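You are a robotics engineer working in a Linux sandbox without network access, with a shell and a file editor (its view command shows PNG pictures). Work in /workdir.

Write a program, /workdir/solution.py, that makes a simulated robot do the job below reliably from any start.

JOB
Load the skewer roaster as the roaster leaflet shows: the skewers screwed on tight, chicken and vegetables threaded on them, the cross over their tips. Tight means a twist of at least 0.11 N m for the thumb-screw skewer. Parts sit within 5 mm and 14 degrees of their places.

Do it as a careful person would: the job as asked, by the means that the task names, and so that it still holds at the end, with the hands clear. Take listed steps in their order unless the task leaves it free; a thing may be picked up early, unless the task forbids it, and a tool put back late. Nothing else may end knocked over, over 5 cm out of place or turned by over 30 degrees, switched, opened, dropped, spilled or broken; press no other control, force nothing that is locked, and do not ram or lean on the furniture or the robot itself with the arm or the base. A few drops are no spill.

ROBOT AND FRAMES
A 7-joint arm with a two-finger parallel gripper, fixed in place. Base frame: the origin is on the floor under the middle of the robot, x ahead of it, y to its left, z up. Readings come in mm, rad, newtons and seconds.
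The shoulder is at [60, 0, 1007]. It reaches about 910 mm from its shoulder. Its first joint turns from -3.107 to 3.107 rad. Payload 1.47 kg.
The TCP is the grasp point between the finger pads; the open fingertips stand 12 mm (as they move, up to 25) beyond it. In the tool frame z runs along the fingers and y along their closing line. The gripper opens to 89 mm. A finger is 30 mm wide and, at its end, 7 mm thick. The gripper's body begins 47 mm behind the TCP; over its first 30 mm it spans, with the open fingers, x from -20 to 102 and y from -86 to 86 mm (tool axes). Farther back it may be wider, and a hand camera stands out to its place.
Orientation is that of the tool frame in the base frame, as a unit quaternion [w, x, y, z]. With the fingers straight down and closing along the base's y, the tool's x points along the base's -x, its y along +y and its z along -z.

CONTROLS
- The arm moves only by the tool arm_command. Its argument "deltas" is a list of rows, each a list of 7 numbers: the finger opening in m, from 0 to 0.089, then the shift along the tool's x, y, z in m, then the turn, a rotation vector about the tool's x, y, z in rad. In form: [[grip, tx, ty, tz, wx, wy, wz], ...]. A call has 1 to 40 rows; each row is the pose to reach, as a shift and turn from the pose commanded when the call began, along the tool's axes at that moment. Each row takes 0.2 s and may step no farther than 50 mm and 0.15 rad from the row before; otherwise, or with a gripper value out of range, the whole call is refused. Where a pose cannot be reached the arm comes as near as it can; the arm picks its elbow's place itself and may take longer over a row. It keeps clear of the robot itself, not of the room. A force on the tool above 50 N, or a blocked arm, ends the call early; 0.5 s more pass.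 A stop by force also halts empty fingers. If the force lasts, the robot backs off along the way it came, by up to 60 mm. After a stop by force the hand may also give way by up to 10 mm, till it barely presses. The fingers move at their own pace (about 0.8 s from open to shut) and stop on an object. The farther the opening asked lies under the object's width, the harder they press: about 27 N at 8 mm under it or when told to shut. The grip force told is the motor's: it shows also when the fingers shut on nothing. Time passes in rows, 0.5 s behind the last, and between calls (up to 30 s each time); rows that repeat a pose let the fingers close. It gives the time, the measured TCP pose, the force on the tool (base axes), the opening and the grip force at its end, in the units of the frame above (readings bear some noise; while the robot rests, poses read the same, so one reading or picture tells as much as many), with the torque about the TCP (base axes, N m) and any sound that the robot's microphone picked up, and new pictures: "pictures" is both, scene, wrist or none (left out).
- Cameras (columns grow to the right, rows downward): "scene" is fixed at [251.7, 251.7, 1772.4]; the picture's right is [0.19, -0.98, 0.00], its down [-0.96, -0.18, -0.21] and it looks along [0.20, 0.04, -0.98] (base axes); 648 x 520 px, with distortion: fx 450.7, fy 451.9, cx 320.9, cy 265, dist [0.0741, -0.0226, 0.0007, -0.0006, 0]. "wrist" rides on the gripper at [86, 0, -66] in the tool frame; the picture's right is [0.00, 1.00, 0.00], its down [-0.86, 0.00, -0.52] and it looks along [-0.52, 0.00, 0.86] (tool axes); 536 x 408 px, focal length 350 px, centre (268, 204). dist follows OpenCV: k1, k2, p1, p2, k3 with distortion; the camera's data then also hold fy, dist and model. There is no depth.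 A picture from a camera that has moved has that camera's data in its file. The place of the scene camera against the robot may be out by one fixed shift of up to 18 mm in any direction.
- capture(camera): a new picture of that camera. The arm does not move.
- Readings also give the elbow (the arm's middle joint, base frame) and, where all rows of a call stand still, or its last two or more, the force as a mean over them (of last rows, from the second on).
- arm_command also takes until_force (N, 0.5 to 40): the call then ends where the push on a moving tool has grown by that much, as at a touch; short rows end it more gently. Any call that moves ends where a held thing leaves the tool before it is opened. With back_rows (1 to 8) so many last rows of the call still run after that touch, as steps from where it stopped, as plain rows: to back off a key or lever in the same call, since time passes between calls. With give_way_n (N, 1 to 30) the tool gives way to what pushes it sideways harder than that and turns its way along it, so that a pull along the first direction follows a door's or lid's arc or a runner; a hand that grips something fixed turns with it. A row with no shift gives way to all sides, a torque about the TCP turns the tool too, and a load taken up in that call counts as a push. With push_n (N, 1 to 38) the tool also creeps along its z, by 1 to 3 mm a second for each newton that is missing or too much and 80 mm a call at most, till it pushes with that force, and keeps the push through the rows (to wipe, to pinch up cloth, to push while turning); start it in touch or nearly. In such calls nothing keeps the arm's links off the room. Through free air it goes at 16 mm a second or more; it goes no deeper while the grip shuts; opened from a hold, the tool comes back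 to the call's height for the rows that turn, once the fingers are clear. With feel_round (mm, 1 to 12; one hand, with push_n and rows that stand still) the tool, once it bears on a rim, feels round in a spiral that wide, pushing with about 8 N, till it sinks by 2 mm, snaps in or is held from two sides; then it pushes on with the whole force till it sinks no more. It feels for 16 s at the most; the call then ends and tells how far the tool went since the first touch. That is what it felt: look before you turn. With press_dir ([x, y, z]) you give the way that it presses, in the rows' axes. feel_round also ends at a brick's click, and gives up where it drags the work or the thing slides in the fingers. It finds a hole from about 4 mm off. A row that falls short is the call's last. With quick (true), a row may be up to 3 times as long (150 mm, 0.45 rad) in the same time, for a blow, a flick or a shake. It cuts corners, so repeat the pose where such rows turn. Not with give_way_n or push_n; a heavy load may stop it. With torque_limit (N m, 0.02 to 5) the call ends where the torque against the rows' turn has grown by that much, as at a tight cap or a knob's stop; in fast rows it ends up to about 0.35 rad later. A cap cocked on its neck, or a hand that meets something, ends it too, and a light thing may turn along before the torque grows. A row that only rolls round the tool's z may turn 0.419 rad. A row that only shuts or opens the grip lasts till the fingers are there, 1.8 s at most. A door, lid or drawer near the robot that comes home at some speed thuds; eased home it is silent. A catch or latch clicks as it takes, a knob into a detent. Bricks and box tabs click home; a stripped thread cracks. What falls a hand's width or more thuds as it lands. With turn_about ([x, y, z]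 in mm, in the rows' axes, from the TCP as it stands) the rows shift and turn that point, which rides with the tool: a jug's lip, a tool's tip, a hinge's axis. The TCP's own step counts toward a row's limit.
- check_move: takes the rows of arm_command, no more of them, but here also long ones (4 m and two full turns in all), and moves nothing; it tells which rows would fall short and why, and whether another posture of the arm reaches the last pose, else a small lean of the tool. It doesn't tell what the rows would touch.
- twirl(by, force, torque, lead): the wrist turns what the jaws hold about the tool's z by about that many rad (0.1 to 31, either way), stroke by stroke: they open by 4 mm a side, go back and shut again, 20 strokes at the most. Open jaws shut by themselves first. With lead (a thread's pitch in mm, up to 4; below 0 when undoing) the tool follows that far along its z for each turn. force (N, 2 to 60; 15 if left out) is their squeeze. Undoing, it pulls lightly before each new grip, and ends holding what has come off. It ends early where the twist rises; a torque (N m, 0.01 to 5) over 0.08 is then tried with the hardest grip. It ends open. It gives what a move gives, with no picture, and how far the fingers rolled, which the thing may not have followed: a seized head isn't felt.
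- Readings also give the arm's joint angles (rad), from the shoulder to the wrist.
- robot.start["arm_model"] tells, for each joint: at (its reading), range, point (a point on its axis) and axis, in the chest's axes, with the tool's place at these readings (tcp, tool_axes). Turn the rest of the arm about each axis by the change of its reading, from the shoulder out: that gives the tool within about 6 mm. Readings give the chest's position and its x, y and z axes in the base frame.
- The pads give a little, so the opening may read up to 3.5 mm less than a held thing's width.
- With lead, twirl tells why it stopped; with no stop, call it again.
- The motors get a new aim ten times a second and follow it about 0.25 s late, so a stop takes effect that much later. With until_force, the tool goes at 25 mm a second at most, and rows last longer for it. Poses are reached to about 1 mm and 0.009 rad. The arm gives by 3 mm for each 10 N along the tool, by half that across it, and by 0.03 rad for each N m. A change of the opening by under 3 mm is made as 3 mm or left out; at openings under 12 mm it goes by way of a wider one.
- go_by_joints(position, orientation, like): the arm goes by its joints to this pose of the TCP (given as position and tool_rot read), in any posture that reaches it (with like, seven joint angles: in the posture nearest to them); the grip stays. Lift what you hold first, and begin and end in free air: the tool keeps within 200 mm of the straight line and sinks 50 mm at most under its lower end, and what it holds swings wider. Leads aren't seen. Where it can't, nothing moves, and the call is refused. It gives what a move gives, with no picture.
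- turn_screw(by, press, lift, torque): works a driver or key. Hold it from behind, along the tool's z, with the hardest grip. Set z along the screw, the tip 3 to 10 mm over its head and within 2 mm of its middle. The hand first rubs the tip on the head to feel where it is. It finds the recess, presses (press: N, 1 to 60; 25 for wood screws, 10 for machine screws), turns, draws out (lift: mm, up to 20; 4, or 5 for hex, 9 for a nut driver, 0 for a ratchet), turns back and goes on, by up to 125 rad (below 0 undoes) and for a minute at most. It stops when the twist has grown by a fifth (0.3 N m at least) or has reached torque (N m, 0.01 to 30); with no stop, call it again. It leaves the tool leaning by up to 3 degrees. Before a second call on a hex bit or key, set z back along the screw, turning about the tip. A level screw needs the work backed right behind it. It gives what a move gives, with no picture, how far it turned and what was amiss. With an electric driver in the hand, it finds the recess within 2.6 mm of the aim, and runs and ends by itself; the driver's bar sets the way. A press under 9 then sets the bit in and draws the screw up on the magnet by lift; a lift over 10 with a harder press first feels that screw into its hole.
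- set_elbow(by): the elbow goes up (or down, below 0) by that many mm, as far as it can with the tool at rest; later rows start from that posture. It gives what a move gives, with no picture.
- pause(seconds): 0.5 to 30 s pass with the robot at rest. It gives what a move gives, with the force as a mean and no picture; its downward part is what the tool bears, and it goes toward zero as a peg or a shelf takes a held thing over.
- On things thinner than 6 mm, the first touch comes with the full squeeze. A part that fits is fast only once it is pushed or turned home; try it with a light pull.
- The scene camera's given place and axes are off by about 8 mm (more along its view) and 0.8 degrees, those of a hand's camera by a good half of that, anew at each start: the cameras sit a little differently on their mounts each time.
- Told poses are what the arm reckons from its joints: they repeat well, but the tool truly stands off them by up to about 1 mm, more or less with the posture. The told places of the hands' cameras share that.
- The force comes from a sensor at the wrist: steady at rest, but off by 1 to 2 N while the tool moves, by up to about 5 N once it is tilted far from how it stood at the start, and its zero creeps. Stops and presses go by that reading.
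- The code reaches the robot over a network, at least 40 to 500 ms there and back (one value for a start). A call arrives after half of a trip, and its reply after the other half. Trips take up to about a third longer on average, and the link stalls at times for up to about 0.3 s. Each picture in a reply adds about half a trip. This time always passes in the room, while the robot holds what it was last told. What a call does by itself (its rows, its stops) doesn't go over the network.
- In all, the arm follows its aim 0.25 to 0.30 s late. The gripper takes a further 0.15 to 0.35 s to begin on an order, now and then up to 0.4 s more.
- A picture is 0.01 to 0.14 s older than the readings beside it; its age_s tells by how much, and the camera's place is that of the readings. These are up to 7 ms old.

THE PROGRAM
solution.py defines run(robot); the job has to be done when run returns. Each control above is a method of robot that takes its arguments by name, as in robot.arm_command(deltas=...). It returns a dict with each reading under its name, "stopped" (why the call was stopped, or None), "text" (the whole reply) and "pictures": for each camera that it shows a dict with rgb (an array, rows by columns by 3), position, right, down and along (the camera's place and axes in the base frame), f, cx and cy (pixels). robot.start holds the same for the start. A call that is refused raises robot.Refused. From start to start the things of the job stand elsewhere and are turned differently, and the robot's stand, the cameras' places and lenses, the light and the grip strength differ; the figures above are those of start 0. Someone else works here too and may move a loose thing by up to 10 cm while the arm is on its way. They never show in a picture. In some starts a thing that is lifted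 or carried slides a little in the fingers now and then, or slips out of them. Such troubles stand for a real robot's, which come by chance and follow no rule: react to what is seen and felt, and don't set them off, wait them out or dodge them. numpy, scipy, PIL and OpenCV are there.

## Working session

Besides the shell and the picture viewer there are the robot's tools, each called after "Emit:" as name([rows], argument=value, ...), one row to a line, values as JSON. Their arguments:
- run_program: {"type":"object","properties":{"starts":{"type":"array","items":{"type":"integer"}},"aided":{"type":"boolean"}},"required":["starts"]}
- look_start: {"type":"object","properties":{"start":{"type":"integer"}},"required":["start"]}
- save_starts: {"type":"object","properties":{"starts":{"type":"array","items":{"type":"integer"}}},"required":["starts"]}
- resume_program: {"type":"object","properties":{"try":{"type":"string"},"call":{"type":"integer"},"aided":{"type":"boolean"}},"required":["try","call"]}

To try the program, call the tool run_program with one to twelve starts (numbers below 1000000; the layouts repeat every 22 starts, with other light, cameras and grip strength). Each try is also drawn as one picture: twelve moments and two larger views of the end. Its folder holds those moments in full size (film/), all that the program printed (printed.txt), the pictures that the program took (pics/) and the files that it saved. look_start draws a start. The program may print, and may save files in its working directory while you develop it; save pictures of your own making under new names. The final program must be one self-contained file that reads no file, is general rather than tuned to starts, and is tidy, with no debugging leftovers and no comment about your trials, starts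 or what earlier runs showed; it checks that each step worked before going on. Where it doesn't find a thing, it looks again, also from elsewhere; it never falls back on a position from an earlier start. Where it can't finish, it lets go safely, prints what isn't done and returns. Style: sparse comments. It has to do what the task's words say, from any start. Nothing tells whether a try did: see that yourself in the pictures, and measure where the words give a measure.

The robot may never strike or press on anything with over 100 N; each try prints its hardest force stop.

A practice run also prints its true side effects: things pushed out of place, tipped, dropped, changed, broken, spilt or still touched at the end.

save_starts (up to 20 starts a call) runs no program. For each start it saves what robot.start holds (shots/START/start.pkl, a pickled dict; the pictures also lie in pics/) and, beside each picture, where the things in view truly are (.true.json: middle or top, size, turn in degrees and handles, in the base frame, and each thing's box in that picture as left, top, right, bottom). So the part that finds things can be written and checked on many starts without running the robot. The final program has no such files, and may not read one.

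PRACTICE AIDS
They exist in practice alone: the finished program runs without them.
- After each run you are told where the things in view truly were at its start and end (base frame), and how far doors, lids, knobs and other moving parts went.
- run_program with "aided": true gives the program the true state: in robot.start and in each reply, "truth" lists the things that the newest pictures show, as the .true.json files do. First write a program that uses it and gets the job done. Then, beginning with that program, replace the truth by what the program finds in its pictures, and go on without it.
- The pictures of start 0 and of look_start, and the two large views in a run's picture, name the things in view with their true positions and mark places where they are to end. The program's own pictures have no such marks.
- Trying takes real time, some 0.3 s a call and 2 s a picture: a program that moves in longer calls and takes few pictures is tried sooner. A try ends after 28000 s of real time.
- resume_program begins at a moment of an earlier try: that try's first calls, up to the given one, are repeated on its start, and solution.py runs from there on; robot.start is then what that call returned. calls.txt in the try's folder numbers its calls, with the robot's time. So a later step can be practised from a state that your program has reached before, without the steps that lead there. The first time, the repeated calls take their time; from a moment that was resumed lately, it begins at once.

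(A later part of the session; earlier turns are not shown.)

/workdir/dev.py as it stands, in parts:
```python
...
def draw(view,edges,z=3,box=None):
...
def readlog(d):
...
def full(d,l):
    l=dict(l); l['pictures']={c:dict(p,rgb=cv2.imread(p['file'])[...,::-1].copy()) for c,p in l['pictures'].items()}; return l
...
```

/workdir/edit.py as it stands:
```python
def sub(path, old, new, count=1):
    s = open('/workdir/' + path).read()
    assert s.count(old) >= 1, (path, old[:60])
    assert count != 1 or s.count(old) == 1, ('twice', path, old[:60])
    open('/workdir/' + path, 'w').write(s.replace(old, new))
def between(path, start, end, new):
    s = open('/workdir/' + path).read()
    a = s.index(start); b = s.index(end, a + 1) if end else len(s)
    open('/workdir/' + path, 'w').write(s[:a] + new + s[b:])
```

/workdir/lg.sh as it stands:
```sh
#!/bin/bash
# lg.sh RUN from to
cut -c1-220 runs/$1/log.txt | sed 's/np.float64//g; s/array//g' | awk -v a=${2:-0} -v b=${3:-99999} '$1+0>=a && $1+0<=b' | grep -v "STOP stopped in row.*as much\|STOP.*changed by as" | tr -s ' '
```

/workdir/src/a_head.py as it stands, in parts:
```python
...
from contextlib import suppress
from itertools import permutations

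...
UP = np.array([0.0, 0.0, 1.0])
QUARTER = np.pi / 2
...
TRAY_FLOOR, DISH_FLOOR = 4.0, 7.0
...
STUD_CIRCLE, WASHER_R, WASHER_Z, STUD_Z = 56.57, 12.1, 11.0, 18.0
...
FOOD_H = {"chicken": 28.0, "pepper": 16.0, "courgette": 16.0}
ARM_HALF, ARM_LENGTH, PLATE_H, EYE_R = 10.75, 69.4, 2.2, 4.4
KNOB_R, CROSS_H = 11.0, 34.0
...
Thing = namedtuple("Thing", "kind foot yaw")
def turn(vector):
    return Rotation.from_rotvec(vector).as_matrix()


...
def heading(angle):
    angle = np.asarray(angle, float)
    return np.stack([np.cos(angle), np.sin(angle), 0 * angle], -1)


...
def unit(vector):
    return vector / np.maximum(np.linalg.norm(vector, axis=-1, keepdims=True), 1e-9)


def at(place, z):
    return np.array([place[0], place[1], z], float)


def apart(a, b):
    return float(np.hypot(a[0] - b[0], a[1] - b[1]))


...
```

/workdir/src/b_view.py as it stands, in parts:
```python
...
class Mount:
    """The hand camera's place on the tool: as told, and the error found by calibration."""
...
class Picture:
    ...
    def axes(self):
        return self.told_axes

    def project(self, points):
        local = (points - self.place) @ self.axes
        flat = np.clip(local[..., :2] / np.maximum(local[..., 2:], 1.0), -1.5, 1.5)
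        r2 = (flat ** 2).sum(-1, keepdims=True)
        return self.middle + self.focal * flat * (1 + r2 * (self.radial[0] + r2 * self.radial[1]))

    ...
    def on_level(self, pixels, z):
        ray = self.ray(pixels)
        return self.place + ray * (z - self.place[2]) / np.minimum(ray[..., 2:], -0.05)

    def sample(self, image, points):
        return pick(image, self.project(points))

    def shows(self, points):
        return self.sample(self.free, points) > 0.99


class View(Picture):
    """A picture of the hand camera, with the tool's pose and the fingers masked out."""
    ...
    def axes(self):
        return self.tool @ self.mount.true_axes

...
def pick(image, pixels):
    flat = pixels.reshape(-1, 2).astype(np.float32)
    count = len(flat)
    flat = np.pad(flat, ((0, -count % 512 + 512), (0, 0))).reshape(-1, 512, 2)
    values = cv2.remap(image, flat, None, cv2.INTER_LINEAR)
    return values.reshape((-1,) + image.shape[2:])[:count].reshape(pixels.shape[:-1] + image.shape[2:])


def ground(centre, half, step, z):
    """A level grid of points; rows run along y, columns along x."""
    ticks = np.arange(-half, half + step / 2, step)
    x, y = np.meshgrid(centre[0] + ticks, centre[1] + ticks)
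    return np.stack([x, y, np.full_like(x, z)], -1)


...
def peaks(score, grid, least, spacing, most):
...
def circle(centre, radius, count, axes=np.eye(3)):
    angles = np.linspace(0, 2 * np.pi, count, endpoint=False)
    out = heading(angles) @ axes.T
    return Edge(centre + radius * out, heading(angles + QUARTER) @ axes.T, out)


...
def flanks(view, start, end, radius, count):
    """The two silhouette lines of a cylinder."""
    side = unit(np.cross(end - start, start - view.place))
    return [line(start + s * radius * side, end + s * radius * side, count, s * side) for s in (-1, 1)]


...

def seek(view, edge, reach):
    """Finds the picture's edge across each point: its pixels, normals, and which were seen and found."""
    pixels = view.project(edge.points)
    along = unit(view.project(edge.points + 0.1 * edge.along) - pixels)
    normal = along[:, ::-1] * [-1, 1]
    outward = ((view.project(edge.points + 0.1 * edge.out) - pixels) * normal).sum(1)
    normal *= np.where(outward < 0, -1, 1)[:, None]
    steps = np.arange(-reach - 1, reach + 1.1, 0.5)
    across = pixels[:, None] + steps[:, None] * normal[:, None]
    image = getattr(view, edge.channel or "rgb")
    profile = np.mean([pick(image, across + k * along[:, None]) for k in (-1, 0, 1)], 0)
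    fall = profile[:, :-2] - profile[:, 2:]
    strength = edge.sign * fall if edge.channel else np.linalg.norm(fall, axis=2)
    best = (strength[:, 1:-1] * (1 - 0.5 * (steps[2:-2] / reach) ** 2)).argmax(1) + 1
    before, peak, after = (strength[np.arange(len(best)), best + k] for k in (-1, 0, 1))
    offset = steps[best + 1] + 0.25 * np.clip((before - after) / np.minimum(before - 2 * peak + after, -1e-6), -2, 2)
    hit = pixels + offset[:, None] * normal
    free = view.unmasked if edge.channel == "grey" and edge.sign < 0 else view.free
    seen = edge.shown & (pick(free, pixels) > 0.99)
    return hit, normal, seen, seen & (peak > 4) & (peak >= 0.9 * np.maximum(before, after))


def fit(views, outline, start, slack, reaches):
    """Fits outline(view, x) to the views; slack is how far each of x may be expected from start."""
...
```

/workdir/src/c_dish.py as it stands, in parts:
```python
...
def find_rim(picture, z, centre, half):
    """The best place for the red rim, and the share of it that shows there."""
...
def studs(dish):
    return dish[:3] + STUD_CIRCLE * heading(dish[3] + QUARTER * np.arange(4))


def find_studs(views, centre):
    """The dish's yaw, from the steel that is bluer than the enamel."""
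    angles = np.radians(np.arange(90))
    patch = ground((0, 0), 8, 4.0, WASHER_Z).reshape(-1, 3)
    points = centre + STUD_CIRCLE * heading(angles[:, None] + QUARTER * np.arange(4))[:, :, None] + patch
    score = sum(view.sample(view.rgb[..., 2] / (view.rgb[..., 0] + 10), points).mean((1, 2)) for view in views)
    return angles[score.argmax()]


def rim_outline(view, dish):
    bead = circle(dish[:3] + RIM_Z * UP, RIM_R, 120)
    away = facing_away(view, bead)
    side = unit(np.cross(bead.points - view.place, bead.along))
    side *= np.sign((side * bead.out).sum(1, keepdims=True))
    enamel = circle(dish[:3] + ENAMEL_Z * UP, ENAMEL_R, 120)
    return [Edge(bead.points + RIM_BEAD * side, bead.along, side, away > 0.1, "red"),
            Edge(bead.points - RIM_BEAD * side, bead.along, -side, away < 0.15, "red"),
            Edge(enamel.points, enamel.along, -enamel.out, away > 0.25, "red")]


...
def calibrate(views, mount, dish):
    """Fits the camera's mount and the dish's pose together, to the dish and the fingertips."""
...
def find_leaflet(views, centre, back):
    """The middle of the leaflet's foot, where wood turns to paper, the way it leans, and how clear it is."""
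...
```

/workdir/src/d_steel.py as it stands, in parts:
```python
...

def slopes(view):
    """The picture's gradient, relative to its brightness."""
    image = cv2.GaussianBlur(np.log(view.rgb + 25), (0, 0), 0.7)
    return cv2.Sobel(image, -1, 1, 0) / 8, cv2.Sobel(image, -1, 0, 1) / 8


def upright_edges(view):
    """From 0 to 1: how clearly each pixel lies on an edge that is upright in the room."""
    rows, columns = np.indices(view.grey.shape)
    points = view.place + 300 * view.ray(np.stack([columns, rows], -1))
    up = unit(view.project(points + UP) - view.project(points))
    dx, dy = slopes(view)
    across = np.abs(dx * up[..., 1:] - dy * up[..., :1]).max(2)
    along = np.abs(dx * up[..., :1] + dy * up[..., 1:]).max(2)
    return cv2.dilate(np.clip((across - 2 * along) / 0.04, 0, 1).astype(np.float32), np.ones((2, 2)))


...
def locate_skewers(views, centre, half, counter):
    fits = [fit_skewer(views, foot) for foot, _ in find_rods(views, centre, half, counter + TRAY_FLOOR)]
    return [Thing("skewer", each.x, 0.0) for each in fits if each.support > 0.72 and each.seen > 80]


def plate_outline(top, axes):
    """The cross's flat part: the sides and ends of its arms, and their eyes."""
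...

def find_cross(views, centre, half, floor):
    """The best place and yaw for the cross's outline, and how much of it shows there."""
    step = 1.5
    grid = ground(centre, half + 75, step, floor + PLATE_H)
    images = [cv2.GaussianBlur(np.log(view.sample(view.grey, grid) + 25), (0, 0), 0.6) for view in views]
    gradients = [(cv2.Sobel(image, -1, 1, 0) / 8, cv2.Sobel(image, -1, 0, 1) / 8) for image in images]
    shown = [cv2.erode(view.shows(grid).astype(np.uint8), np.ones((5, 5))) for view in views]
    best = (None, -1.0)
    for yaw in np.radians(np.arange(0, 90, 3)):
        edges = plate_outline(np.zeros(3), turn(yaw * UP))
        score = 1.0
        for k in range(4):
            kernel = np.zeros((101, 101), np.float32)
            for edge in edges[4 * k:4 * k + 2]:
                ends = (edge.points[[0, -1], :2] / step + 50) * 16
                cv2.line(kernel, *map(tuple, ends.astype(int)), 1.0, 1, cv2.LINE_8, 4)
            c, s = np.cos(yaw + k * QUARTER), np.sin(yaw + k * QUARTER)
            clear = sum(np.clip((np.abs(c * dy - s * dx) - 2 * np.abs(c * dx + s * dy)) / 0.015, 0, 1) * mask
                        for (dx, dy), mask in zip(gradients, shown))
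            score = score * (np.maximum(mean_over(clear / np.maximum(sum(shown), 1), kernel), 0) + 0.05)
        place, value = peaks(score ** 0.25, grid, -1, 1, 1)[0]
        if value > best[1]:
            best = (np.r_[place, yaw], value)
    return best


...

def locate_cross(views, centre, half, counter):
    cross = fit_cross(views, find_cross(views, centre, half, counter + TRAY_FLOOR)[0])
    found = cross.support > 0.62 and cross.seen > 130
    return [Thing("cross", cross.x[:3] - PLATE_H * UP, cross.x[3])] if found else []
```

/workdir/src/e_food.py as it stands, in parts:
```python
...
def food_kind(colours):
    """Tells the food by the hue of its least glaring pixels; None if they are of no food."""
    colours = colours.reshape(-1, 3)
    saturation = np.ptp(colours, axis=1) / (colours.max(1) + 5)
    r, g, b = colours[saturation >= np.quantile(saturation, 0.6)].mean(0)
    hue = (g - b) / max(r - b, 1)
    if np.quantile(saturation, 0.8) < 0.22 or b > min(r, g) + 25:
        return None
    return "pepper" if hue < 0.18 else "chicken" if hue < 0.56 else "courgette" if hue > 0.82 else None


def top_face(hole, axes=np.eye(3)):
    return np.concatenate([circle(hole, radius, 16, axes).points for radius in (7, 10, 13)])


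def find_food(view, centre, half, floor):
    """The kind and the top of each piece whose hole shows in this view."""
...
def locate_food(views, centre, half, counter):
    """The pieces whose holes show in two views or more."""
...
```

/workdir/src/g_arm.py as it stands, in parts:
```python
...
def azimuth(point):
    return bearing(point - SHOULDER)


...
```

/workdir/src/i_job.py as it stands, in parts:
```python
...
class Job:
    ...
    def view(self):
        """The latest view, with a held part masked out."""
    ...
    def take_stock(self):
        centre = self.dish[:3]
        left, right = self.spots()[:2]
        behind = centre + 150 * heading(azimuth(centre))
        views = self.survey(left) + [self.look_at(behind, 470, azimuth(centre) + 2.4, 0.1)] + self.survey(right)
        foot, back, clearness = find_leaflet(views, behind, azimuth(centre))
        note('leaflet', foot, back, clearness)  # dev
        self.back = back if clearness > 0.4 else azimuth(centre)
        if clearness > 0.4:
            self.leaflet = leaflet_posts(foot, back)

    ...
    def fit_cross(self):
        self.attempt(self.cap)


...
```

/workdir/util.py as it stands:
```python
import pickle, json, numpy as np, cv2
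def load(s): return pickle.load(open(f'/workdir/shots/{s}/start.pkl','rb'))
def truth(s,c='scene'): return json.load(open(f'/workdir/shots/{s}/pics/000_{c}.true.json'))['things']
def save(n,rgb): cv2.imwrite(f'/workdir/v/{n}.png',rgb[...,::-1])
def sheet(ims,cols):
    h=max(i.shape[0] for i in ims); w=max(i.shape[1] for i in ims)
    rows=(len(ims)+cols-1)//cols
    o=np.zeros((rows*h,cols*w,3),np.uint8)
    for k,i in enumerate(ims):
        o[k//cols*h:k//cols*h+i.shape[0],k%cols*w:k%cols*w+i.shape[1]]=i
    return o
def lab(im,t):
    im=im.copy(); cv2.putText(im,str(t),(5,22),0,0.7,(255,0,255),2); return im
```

```bash
cd /workdir && python - <<'E'
from edit import *
between('src/c_dish.py','def find_studs','def rim_outline','''def find_studs(views, centre):
    """The dish's yaw, at which the washers' outlines show best."""
    angles = np.radians(np.arange(90))
    places = [studs(np.r_[centre, angle]) + WASHER_Z * UP for angle in angles]
    washer = circle(0, WASHER_R, 24)
    points = np.array(places)[:, :, None] + washer.points
    return angles[sum(clearness(view, points, washer.along).mean((1, 2)) for view in views).argmax()]


''')
sub('src/b_view.py','''def seek(view, edge, reach):''','''def clearness(view, points, along):
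    """From 0 to 1: how clearly an edge of the picture runs through each point, along the given way."""
    pixels = view.project(points)
    tangent = unit(view.project(points + along) - pixels)
    normal = tangent[..., ::-1] * [-1, 1]
    best = 0
    for offset in (-1, 0, 1):
        dx, dy = (pick(slope, pixels + offset * normal) for slope in view.slopes)
        across, lengthwise = (np.abs(dx * way[..., :1] + dy * way[..., 1:]).max(-1) for way in (normal, tangent))
        best = np.maximum(best, (across - 2 * lengthwise) / 0.04)
    return np.minimum(best, 1) * (pick(view.free, pixels) > 0.99)


def seek(view, edge, reach):''')
sub('src/b_view.py','''    def project(self, points):''','''    @cached_property
    def slopes(self):
        """The picture's gradient, relative to its brightness."""
        image = cv2.GaussianBlur(np.log(self.rgb + 25), (0, 0), 0.7)
        return cv2.Sobel(image, -1, 1, 0) / 8, cv2.Sobel(image, -1, 0, 1) / 8

    def project(self, points):''')
between('src/d_steel.py','def slopes(view)','def upright_edges','')
sub('src/d_steel.py','dx, dy = slopes(view)','dx, dy = view.slopes')
sub('src/a_head.py','from itertools','from functools import cached_property\nfrom itertools')
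sub('src/i_job.py','''        foot, back, clearness = find_leaflet(views, behind, azimuth(centre))
        note('leaflet', foot, back, clearness)  # dev
        self.back = back if clearness > 0.4 else azimuth(centre)
        if clearness > 0.4:''','''        foot, back, score = find_leaflet(views, behind, azimuth(centre))
        note('leaflet', foot, back, score)  # dev
        self.back = back if score > 0.4 else azimuth(centre)
        if score > 0.4:''')
E
cat >> dev.py <<'E'
def note(*a): pass
def lastviews(d,L,m,lo,hi):
    """views of calls lo..hi, keeping the last of each redo group"""
    ls=[l for l in L[lo:hi+1] if 'wrist' in l['pictures']]
    keep=[l for l,k in zip(ls,ls[1:]+[None]) if k is None or np.linalg.norm(np.subtract(k['position'],l['position']))>8 or abs(np.dot(k['tool_rot'],l['tool_rot']))<0.999]
    V=[]
    for l in keep:
        v=View(full(d,l),m); v.n=l['n']; v.truth=l.get('truth'); V.append(v)
    return V
def marks(d,word): return [int(t.split()[0]) for t in open(f'/workdir/runs/{d}/log.txt') if word in t and t[0].isdigit()]
def base(d):
    L=readlog(d); m=Mount(L[0]); n=marks(d,' dish Fit')[0]
    B=lastviews(d,L,m,1,n)[-4:]; c=find_rim(B[0],740,B[0].on_level(B[0].middle,740),130)[0]
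    return L,m,calibrate(B,m,at(c,740))
E
cat > t9.py <<'E'
from dev import *
import sys
for d in sorted(glob.glob('runs/%s_start*'%sys.argv[1])):
    d=d[5:]; L,m,r=base(d)
    a,b=marks(d,'== take_stock')[0],marks(d,' leaflet')[0]
    V=lastviews(d,L,m,a+1,b); T={}
    for v in V:
        for t in v.truth: T[tuple(t['centre'])]=t
    th=[]
    for vs in (V[:3],V[-3:]):
        c=vs[1].on_level(vs[1].middle,740)
        th+=locate_food(vs,c,280,r.x[2])+locate_skewers(vs,c,280,r.x[2])+locate_cross(vs,c,280,r.x[2])
    miss=[(t['name'][:12],t['centre'][:2]) for t in T.values() if 'tray' not in t['name'] and not any(k.kind in t['name'] and apart(k.foot,t['centre'])<4 for k in th)]
    false=[(k.kind,k.foot.round()) for k in th if not any(k.kind in t['name'] and apart(k.foot,t['centre'])<4 for t in T.values()) and k.kind!='skewer']
    print(d,r.x,round(r.support,2),len(th),'miss',miss,'false',false)
E
python t9.py 017
```

```text
017_start2 [614.22 231.74 739.27   1.57] 0.98 17 miss [] false []
017_start41 [471.72 373.4  738.19   1.57] 0.99 17 miss [] false []
017_start42 [400.9  303.03 739.36  -0.  ] 0.97 17 miss [] false []
017_start43 [448.69 -69.41 739.72   0.78] 0.98 17 miss [] false []
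017_start45 [ 447.86 -169.04  739.75    0.79] 0.98 16 miss [('spiced chick', [405.0, 245.0])] false []
017_start47 [436.92 266.87 738.79   1.57] 0.98 17 miss [('cast-iron ro', [437.0, 267.0])] false []
017_start48 [ 447.9  -169.41  739.31    0.78] 0.98 17 miss [] false []
017_start49 [402.29 303.38 739.59   0.  ] 0.95 12 miss [('spiced chick', [287.0, 546.0]), ('spiced chick', [184.0, 676.0]), ('spiced chick', [10.0, 505.0]), ('courgette ro', [182.0, 325.0]), ('top cross', [582.0, 192.0])] false []
017_start50 [578.49 196.85 739.4    0.  ] 0.99 17 miss [] false []
017_start51 [508.21 267.55 739.47   0.  ] 0.98 17 miss [] false []
017_start53 [472.36 373.45 739.5   -0.  ] 0.98 17 miss [] false []
017_start54 [578.29 197.48 739.17   0.  ] 0.99 17 miss [] false []
```

```bash
cd /workdir && cat > t10.py <<'E'
from dev import *
d='017_start49'; L,m,r=base(d)
a,b=marks(d,'== take_stock')[0],marks(d,' leaflet')[0]
V=lastviews(d,L,m,a+1,b)
save('a',sheet([lab(v.rgb.astype(np.uint8),v.n) for v in V[:3]+V[-3:]],3))
T={}
for v in V:
    for t in v.truth: T[tuple(t['centre'])]=t
for t in T.values():
    k=[k for k in FOOD_H if k in t['name']]
    if not k: continue
    top=at(t['centre'],t['foot_top_z'][1]); o=[]
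    for v in V[:3]:
        if not v.shows(top_face(top)).all(): o.append('-'); continue
        f=[kk for kk,p in find_food(v,top,25,744) if apart(p,top)<8]
        c=v.sample(v.rgb,top_face(top)); s=np.ptp(c,axis=1)/(c.max(1)+5); rr,g,bb=c[s>=np.quantile(s,.6)].mean(0)
        o.append('%s %s s%.2f h%.2f hole%d'%(f and f[0][:2],(food_kind(c) or '')[:2],np.quantile(s,.8),(g-bb)/max(rr-bb,1),v.sample(v.rgb.max(2),top[None]-2*UP)[0]))
    print(k[0][:2],top[:2],o)
vs=V[-3:]; c=find_cross(vs,vs[1].on_level(vs[1].middle,740),280,744); print(c,fit_cross(vs,c[0]), fit_cross(vs,np.r_[582,192,746,np.radians(41)]))
E
python t10.py
```

```text
ch [123. 621.] ['ch ch s0.66 h0.42 hole69', 'ch ch s0.78 h0.38 hole44', 'ch ch s0.67 h0.41 hole50']
ch [287. 546.] ['ch ch s0.62 h0.55 hole141', 'ch ch s0.61 h0.42 hole60', 'ch ch s0.64 h0.55 hole56']
pe [339. 492.] ['[]  s0.08 h0.15 hole222', 'pe pe s0.83 h0.08 hole66', 'pe pe s0.88 h0.07 hole69']
ch [184. 676.] ['[]  s0.60 h0.63 hole91', 'ch ch s0.59 h0.52 hole87', '[]  s0.63 h0.59 hole58']
ch [237. 497.] ['ch ch s0.73 h0.39 hole62', 'ch ch s0.58 h0.53 hole85', 'ch ch s0.59 h0.49 hole48']
co [238. 394.] ['co co s0.36 h0.97 hole59', 'co co s0.40 h1.00 hole22', 'co co s0.37 h0.99 hole32']
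ch [ 10. 505.] ['ch  s0.70 h0.56 hole63', '-', '-']
ch [186. 448.] ['ch ch s0.80 h0.35 hole42', 'ch ch s0.80 h0.36 hole30', 'ch ch s0.74 h0.37 hole32']
co [182. 325.] ['co co s0.36 h0.97 hole49', '[]  s0.22 h1.00 hole45', '[]  s0.20 h1.01 hole56']
ch [ 66. 552.] ['ch ch s0.78 h0.38 hole54', 'ch ch s0.79 h0.37 hole48', 'ch ch s0.74 h0.36 hole66']
ch [136. 400.] ['ch ch s0.77 h0.43 hole53', 'ch ch s0.80 h0.38 hole37', 'ch ch s0.75 h0.41 hole36']
pe [308. 445.] ['[] pe s0.26 h0.12 hole241', 'pe pe s0.87 h0.08 hole68', 'pe pe s0.85 h0.08 hole53']
(array([378.41,  68.93, 746.2 ,   0.84]), 0.5201110243797302) Fit(x=array([377.84,  67.08, 746.95,   0.83]), support=np.float64(0.413953488372093), seen=np.int64(430)) Fit(x=array([582.27, 190.85, 749.38,   0.72]), support=np.float64(0.14583333333333334), seen=np.int64(432))
```

View /workdir/v/a.png

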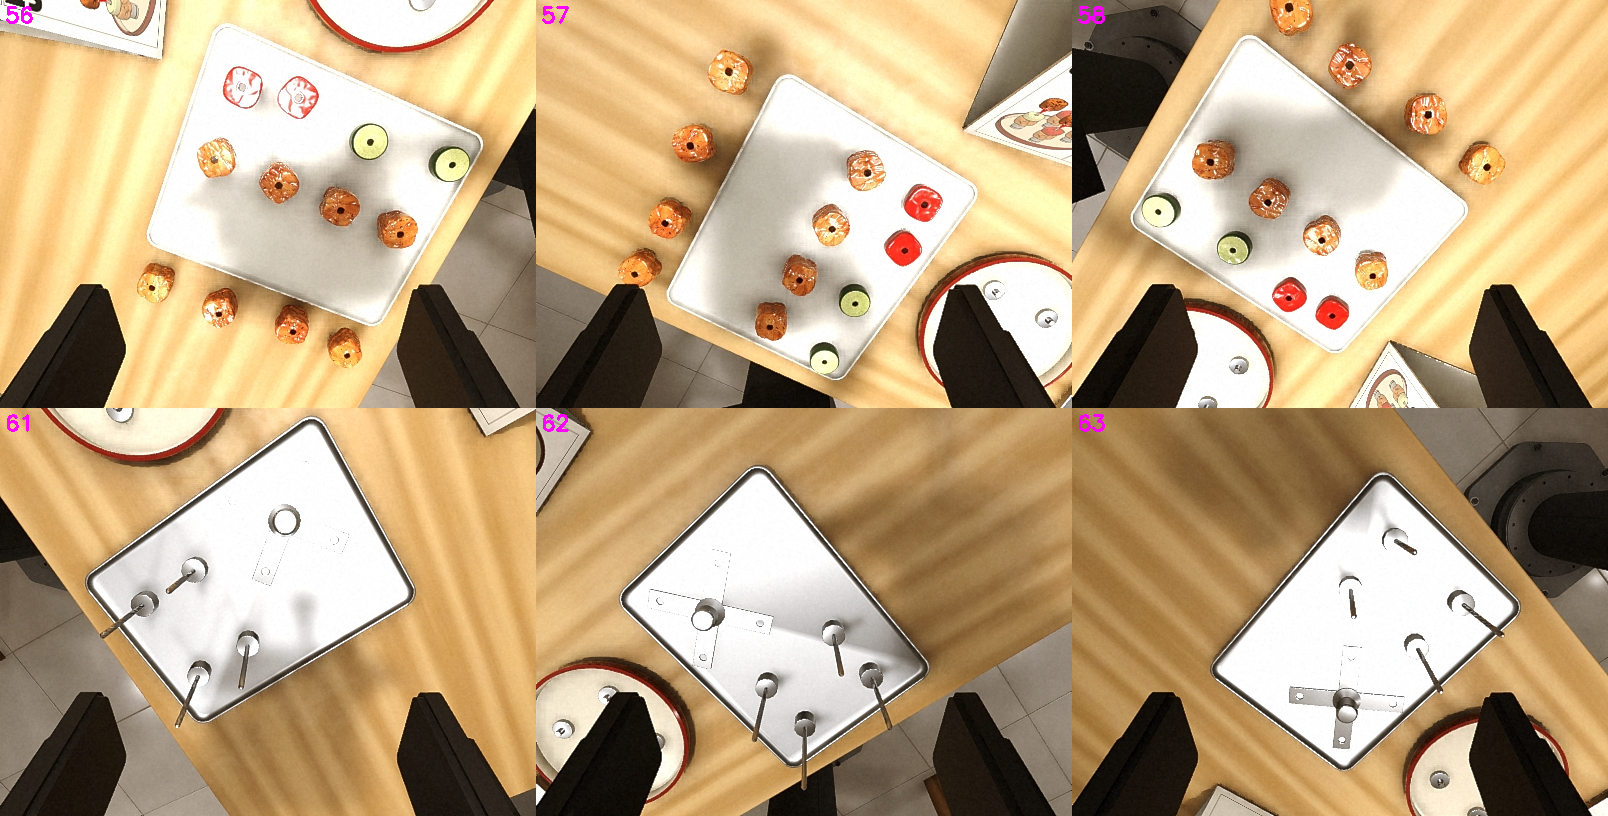

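```bash
cd /workdir && cat > t11.py <<'E'
from dev import *
import re
for d in sorted(glob.glob('runs/01[67]_start*')):
    txt=open(d+'/log.txt').read().split('== ')
    o=[]
    for b in txt:
        if not b.startswith('thread'): continue
        m=re.search(r'in hand 0 \[(.*?)\]',b)
        if not m: continue
        x=np.array(m[1].split(),float); o.append('%s%.1f%s'%(b.split()[2][:2],x[0],'!'*b.count('blocked')))
    if o: print(d[5:],' '.join(o))
ims=[]
for d in ('017_start41','017_start43','017_start47','017_start48'):
    L,m,r=base(d); a=marks(d,'== cap')[0]; V=lastviews(d,L,m,a+1,a+8)[:3]
    t=[t for t in V[0].truth if 'cross' in t['name']][0]
    c=fit_cross(V,np.r_[t['centre'][:2],745.5,np.radians(t['yaw'])]).x
    k=fit(V[:2],lambda v,x:[circle(c[:3]+x[1]*UP,x[0],32)],[11,31],(3,3),(5,3,2)); k2=fit(V[:2],lambda v,x:flanks(v,c[:3]+18*UP,c[:3]+28*UP,x[0],8),[12],(3,),(5,3,2))
    print(c,k,k2)
    ims+=[draw(v,[circle(c[:3]+k.x[1]*UP,k.x[0],32)],4,(300,300)) for v in V[:2]]
save('a',sheet(ims,4))
E
python t11.py
```

```text
016_start13 ch-0.6 ch-0.1 ch-0.2 ch-0.2 co-0.2 pe-0.2 co-0.6 pe-0.4 ch-0.8 ch-0.2 ch-0.3 ch-0.4!
016_start18 ch0.2 ch0.6 ch0.6 ch0.8 pe-0.2 co0.2 pe-0.4 co-0.2 ch0.4 ch0.4 ch0.6 ch-0.1
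016_start2 ch-0.2 ch-0.2 ch-0.5 ch-1.0
017_start41 ch-0.1 ch-0.4 ch-0.1 ch-0.2 co-0.7 pe-0.1 co0.2 pe0.4 ch-0.1 ch0.2 ch0.6 ch-0.3
017_start43 ch-1.4!! ch-0.6 ch-0.9 ch-1.1 pe-1.1!! co-1.2!!!!!!! co-1.3!! pe-0.7!! co-1.1 ch0.2 ch-0.7 ch-0.9!! ch-0.7
017_start45 ch-0.4 ch-0.2 ch-0.4 ch0.1 pe-0.2 co-0.2 pe0.1 co-0.1 ch0.8 ch-0.1 ch0.5
017_start47 ch0.3 ch-0.7 ch-0.9 ch-0.7 co-0.4!! pe-0.3 co-1.1 pe-0.1 ch-0.4! ch-0.5 ch-0.1 ch-0.7
017_start48 ch-0.1 ch0.4 ch-0.7 ch0.2 pe0.6 co-0.6 pe-0.5 co-0.3 ch0.7 ch-0.0 ch0.1 ch-0.1
017_start50 ch-0.2
017_start51 ch-1.8!! ch-1.5!!!! ch-1.2!! ch-1.6!! co-1.7!! pe-0.5 co-1.5 pe-0.8!!!!! ch-1.6!! ch-1.2!! ch-0.8!! ch-1.2!!!!!
017_start53 ch-0.2 ch0.1 ch0.2 ch-0.1 co-0.4 pe0.1 co-0.5 pe-0.3 ch-0.5 ch0.7 ch0.2 ch1.1!
017_start54 ch-0.4 ch-0.3 ch-0.7!!!!!!! ch-0.5!!!!!!! ch-0.7!!!!!!! ch0.0 ch-0.3 co-0.7 pe0.2 co-0.5!!!!!!! co-1.0 pe-0.7 ch-0.4!! ch0.7 ch-1.1
[677.96 252.22 747.44  -0.77] Fit(x=array([10.88, 31.88]), support=np.float64(0.609375), seen=np.int64(64)) Fit(x=array([13.19]), support=np.float64(0.40625), seen=np.int64(32))
[ 506.91 -333.08  745.78   -1.52] Fit(x=array([11.06, 31.68]), support=np.float64(0.671875), seen=np.int64(64)) Fit(x=array([12.44]), support=np.float64(0.8125), seen=np.int64(32))
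[657.19 114.31 745.71  -0.86] Fit(x=array([11.02, 31.11]), support=np.float64(0.890625), seen=np.int64(64)) Fit(x=array([10.36]), support=np.float64(0.625), seen=np.int64(32))
[ 488.86 -446.29  746.94    1.64] Fit(x=array([10.79, 31.14]), support=np.float64(0.734375), seen=np.int64(64)) Fit(x=array([11.42]), support=np.float64(0.59375), seen=np.int64(32))
```

View /workdir/v/a.png

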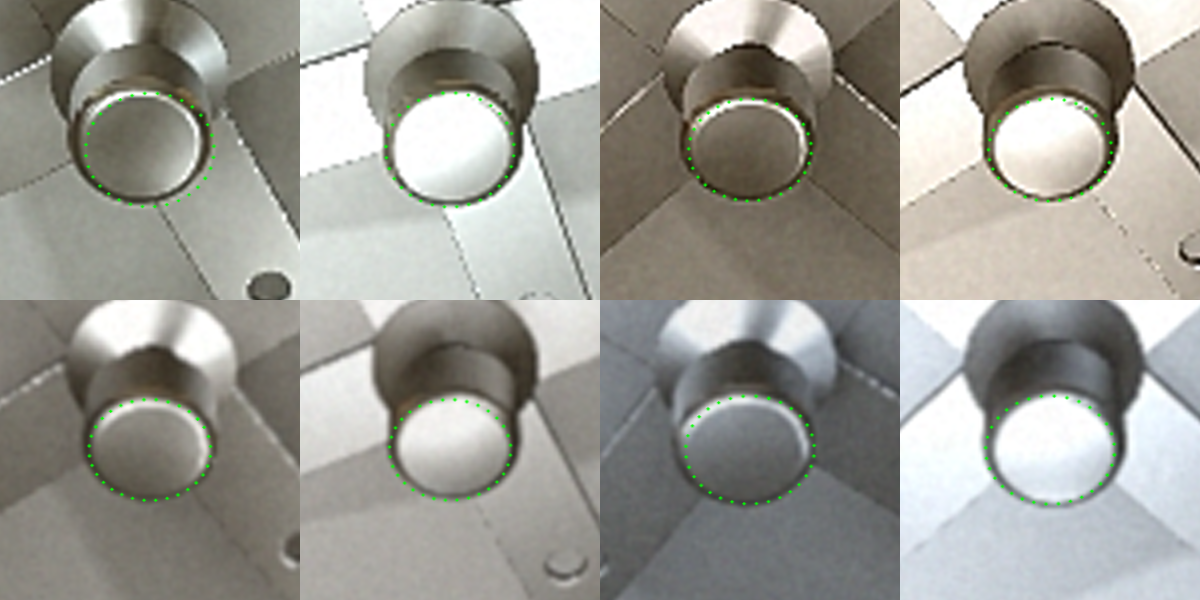

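```bash
cd /workdir && ./lg.sh 017_start54 290 301 | cut -c1-150; sed -n '298,303p' runs/017_start54/calls.txt | cut -c1-150; cat > solution.py <<'E'
import numpy as np
from scipy.spatial.transform import Rotation
np.set_printoptions(suppress=True, precision=2)
def run(robot):
    r=robot.start; p0=np.array(r['position']); w,x,y,z=r['tool_rot']; R=Rotation.from_quat([x,y,z,w]).as_matrix()
    G=0.0345; aim=np.zeros(3)
    def go(t,n=1,rest=2,**k):
        nonlocal aim,r
        t=np.array(t,float); d=(t-aim)/1000
        r=robot.arm_command(deltas=[[G,*(d*(i+1)/n),0,0,0] for i in range(n)]+[[G,*d,0,0,0]]*rest,**k)
        aim=t if not r['stopped'] and not k else (np.array(r['position'])-p0)@R
        return (np.array(r['position'])-p0)@R, np.array(r.get('mean force',r['force']))@R
    _,f0=go([0,0,0])
    for off in ([0,0],[1.5,0],[0,-1.0]):
        go([*off,0],2); s=np.array(off,float); print('admittance from',off)
        for depth in np.arange(4.5,16,1.5):
            p,f=go([*s,depth]); f=f-f0; print(' ',p,f,r['gripper_width'])
            if np.hypot(*f[:2])>0.7: s=s+np.clip(f[:2]/4,-0.8,0.8)
            if f[2]<-7: break
        go([*s,0],4)
    for off in ([0,0],[1.5,0],[0,-1.0]):
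        go([*off,0],2)
        p,f=go([*off,15],12,give_way_n=2,until_force=6); print('give way',off,p,f-f0,r['stopped'],np.degrees(Rotation.from_matrix(R.T@Rotation.from_quat(np.roll(r['tool_rot'],-1)).as_matrix()).as_rotvec()))
        go([*aim[:2],0],4)
E
```

```text
291 == thread 2 chicken
294 redo [-0.99 -1.03 0.63] 0.005
295 refine [-0.05 -0.03 0.07] 1.0 1.0 20
295 take [328.14 314.1 743.31] twist -0.034 lean 0.0 room 17.883 ERR [-0.86 1.1 -0.69] 3
297 grip 36.8 8.0 [0.46 0.7 0.16]
298 in hand 0 [-0.65 -0.16 -0. ] [] 0.95 grip 36.8 7.8 TRUE [ 0.46 1.57 -1.31] tilt 0
299 track [-0.17 0.52 -0.1 0. ] 0.933 224
299 in hand 1 [-0. -0. 0.02] [] 0.9 grip 36.8 8.0 TRUE [ 0.25 1.44 -1.52] tilt 0
301 blocked 0 [ 0.18 0.07 -4.37] [-1.1 0.35 -0.84]
298 767.2 s arm_command
299 770.9 s arm_command
300 772.7 s arm_command
301 775.4 s arm_command
302 776.6 s arm_command
303 777.8 s arm_command
```

Emit:
resume_program(try="017_start54", call=300)

```text
start 54: the program ran to its end; ended at 832 s after 40 calls; force stops 0; side effects: sk high3 is still touched; picture: runs/018_start54/film.png
truly, at the start (base frame, mm): spiced chicken chunk middle [290.0, 503.0, 754.0], turned 49.0 degrees; spiced chicken chunk middle [589.0, 558.0, 754.0], turned 28.0 degrees; red pepper chunk middle [495.0, 420.0, 752.0], turned 127.0 degrees; spiced chicken chunk middle [235.0, 360.0, 758.0], turned 30.0 degrees; spiced chicken chunk middle [419.0, 405.0, 758.0], turned 20.0 degrees; courgette round middle [423.0, 303.0, 752.0], turned -25.0 degrees; spiced chicken chunk middle [484.0, 531.0, 754.0], turned 142.0 degrees; spiced chicken chunk middle [370.0, 356.0, 758.0], turned 45.0 degrees; courgette round middle [373.0, 253.0, 752.0], turned -5.0 degrees; spiced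 chicken chunk middle [363.0, 565.0, 754.0], turned -105.0 degrees; spiced chicken chunk middle [329.0, 313.0, 758.0], turned 137.0 degrees; red pepper chunk middle [472.0, 352.0, 752.0], turned 15.0 degrees; top cross middle [793.0, 49.0, 761.0], turned -41.0 degrees; thumb-screw skewer middle [641.0, -48.0, 800.0], turned -41.0 degrees; thumb-screw skewer middle [716.0, -114.0, 800.0], turned -41.0 degrees; thumb-screw skewer middle [686.0, 3.0, 800.0], turned -41.0 degrees
truly, at the end (base frame, mm): spiced chicken chunk middle [290.0, 503.0, 754.0], turned 49.0 degrees; spiced chicken chunk middle [589.0, 558.0, 754.0], turned 28.0 degrees; red pepper chunk middle [495.0, 420.0, 752.0], turned 127.0 degrees; spiced chicken chunk middle [235.0, 360.0, 758.0], turned 30.0 degrees; spiced chicken chunk middle [578.0, 254.0, 783.0], turned 47.0 degrees; courgette round middle [423.0, 303.0, 752.0], turned -25.0 degrees; spiced chicken chunk middle [484.0, 531.0, 754.0], turned 142.0 degrees; spiced chicken chunk middle [634.0, 197.0, 783.0], turned 50.0 degrees; courgette round middle [373.0, 253.0, 752.0], turned -5.0 degrees; spiced chicken chunk middle [363.0, 565.0, 754.0], turned -105.0 degrees; spiced chicken chunk middle [521.0, 200.0, 880.0], turned 131.0 degrees; red pepper chunk middle [472.0, 352.0, 752.0], turned 15.0 degrees; top cross middle [793.0, 49.0, 761.0], turned -41.0 degrees; thumb-screw skewer middle [521.0, 198.0, 807.0], turned 123.0 degrees; thumb-screw skewer middle [634.0, 196.0, 807.0], turned 135.0 degrees; thumb-screw skewer middle [578.0, 254.0, 807.0], turned 127.0 degrees
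admittance from [0, 0]
  [0.21 0.07 4.  ] [ 0.22 -0.15 -0.24] 36.8
  [0.3  0.43 6.2 ] [-0.18  0.05 -0.31] 36.8
  [0.09 0.52 6.6 ] [-0.94  0.36 -1.5 ] 36.8
  [-0.53  0.91  7.7 ] [-1.89  0.66 -3.1 ] 36.8
  [-0.68  0.78 10.6 ] [-0.25  0.3  -0.25] 36.8
  [-0.75  0.86 11.7 ] [ 0.03 -0.08 -0.13] 36.8
  [-0.76  0.73 13.8 ] [ 0.11 -0.06  0.05] 36.8
  [-0.89  1.02 15.  ] [ 0.23  0.09 -0.04] 36.8
admittance from [1.5, 0]
  [1.64 0.28 3.9 ] [-0.15  0.19 -0.05] 36.8
  [1.31 0.8  5.3 ] [-1.08  0.54 -1.92] 36.8
  [0.82 0.9  6.  ] [-2.04  0.54 -3.38] 36.8
  [0.38 0.79 9.5 ] [-1.53  0.61 -1.52] 36.8
  [ 0.25  0.95 10.5 ] [-1.37  0.36 -1.21] 36.8
  [ 0.18  1.02 11.6 ] [-0.7   0.09 -0.59] 36.8
  [-0.19  0.84 13.4 ] [-0.57  0.11 -0.36] 36.8
  [-0.25  1.06 14.9 ] [-0.5   0.12 -0.36] 36.8
admittance from [0, -1.0]
  [ 0.18 -0.49  4.1 ] [-0.05 -0.01 -0.17] 36.8
  [ 0.03 -0.62  6.2 ] [ 0.04  0.27 -0.22] 36.8
  [ 0.27 -0.13  6.8 ] [-0.05  0.94 -1.1 ] 36.8
  [0.3  0.58 8.  ] [-0.49  1.84 -2.71] 36.8
  [-0.26  0.76 11.1 ] [-0.89  1.55 -0.29] 36.8
  [ 0.1   0.82 11.3 ] [-0.69  0.65 -0.42] 36.8
  [-0.32  0.99 13.8 ] [-0.26  0.24 -0.26] 36.8
  [-0.05  0.84 15.  ] [-0.31  0.09 -0.31] 36.8
give way [0, 0] [-0.04  1.12 14.9 ] [-2.41  1.16 -1.31] None [-0.07 -0.15  0.  ]
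give way [1.5, 0] [ 0.45  0.88 14.7 ] [-1.84  2.01 -0.7 ] None [-0.07 -0.15  0.  ]
give way [0, -1.0] [ 0.08  0.68 14.1 ] [ 0.2   2.45 -0.83] None [-0.21 -0.08  0.11]
```

```bash
cd /workdir && python - <<'E'
from edit import *
J='src/i_job.py'
# --- perception
sub('src/b_view.py','''    seen = edge.shown & (pick(free, pixels) > 0.99)
''','''    glare = pick(view.grey, across).min(1) > 247
    seen = edge.shown & (pick(free, pixels) > 0.99) & ~glare
''')
between('src/d_steel.py','def find_cross','def locate_cross','''def knob_outline(top, axes):
    return [circle(top + (CROSS_H - PLATE_H - 0.3) * axes[:, 2], KNOB_R, 24, axes)]


def find_knobs(views, centre, half, floor):
    """Places at the height of the cross's knob where the views agree on a circle of its size."""
    step = 1.5
    grid = ground(centre, half + KNOB_R, step, floor + CROSS_H)
    score = 0
    for angle in np.arange(0, np.pi, np.pi / 8):
        clear = sum(clearness(view, grid, heading(angle + QUARTER)) for view in views)
        shift = np.round(KNOB_R / step * heading(angle)[1::-1]).astype(int)
        score = score + np.minimum(np.roll(clear, shift, (0, 1)), np.roll(clear, -shift, (0, 1)))
    return [at(place, floor + PLATE_H) for place, _ in peaks(score, grid, 0, 12, 10)]


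def find_cross(views, centre, half, floor):
    """The place and yaw at which the cross's outline shows best."""
    yaws = np.radians(np.arange(0, 90, 2))
    outlines = [plate_outline(np.zeros(3), turn(yaw * UP)) + 3 * knob_outline(np.zeros(3), np.eye(3)) for yaw in yaws]
    points, along = (np.array([np.concatenate([edge[k] for edge in edges]) for edges in outlines]) for k in (0, 1))
    options = []
    for top in find_knobs(views, centre, half, floor):
        score = sum(np.sqrt(clearness(view, top + points, along)).mean(1) for view in views)
        options.append((score.max(), np.r_[top, yaws[score.argmax()]]))
    return [cross for _, cross in sorted(options, key=lambda option: -option[0])[:2]]


def fit_cross(views, cross):
    """The middle of the plate's top and its yaw."""
    return fit(views, lambda view, x: plate_outline(x[:3], turn(x[3] * UP)), cross, (5, 5, 1, 0.1), (6, 3, 2))


''')
between('src/d_steel.py','def locate_cross','','''def locate_cross(views, centre, half, counter):
    fits = [fit_cross(views, cross) for cross in find_cross(views, centre, half, counter + TRAY_FLOOR)]
    found = sorted((each for each in fits if each.support > 0.62 and each.seen > 100), key=lambda each: -each.support)
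    return [Thing("cross", each.x[:3] - PLATE_H * UP, each.x[3]) for each in found[:1]]


''')
between('src/e_food.py','    if np.quantile(saturation, 0.8) < 0.22','def top_face','''    kind = "pepper" if hue < 0.18 else "chicken" if hue < 0.76 else "courgette"
    coloured = np.quantile(saturation, 0.8) > (0.15 if hue > 0.9 else 0.22)
    return kind if coloured and b < min(r, g) + 25 else None


''')
E
cat > t12.py <<'E'
from dev import *
import sys
def show(tag,vs,c,half,z,T):
    t=[t for t in T if 'cross' in t['name'] and apart(t['centre'],c)<half]
    o=[]
    for x in find_cross(vs,c,half,z+4):
        f=fit_cross(vs,x); e=apart(f.x,t[0]['centre']) if t else 999
        o.append('%s%.2f/%d'%('*' if e<3 else '',f.support,f.seen))
    return tag+' '+' '.join(o)
for d in sorted(glob.glob('runs/01[67]_start*')):
    d=d[5:]; L,m,r=base(d)
    a,b=marks(d,'== take_stock')[0],marks(d,' leaflet')[0]
    V=lastviews(d,L,m,a+1,b); T=[t for v in V for t in v.truth]
    o=[show(n,vs,vs[1].on_level(vs[1].middle,740),280,r.x[2],T) for n,vs in (('food',V[:3]),('steel',V[-3:]))]
    for a in marks(d,'== cap')[:1]:
        W=lastviews(d,L,m,a+1,a+8)[:2]; o.append(show('near',W,W[1].on_level(W[1].middle,750),130,r.x[2],T))
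    print(d,' | '.join(o))
E
time python t12.py
```

```text
016_start13 food 0.33/432 0.33/408 | steel *0.87/430 0.26/427 | near *0.96/288 0.34/288
016_start18 food 0.47/430 0.45/407 | steel *0.86/402 0.27/364 | near *0.96/281 0.39/284
016_start2 food 0.48/432 0.50/371 | steel *0.87/343 0.39/226
016_start8 food 0.41/432 0.32/409 | steel *0.93/432 0.25/432
017_start2 food 0.49/418 0.38/417 | steel *0.88/340 0.40/218
017_start41 food 0.52/421 0.49/424 | steel *0.93/385 0.37/366 | near *0.98/281 0.43/270
017_start42 food 0.42/340 0.46/343 | steel *0.90/377 0.28/365
017_start43 food 0.51/416 0.51/432 | steel *0.91/426 0.42/432 | near *0.95/287 0.36/271
017_start45 food 0.47/432 0.43/432 | steel *0.87/413 0.34/406
017_start47 food 0.43/432 0.43/432 | steel *0.88/418 0.30/407 | near *0.93/288 0.31/288
017_start48 food 0.47/432 0.40/432 | steel *0.87/432 0.34/431 | near *0.94/288 0.47/276
017_start49 food 0.43/425 0.50/298 | steel *0.90/293 0.43/352
017_start50 food 0.31/432 0.33/426 | steel *0.85/432 0.25/409
017_start51 food 0.36/432 0.50/432 | steel *0.91/432 0.33/432 | near *0.96/288 0.30/237
017_start53 food 0.42/432 0.42/432 | steel *0.91/432 0.39/423
017_start54 food 0.44/432 0.50/425 | steel *0.88/417 0.16/432
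real	2m14.332s
user	2m34.242s
sys	0m3.180s
```

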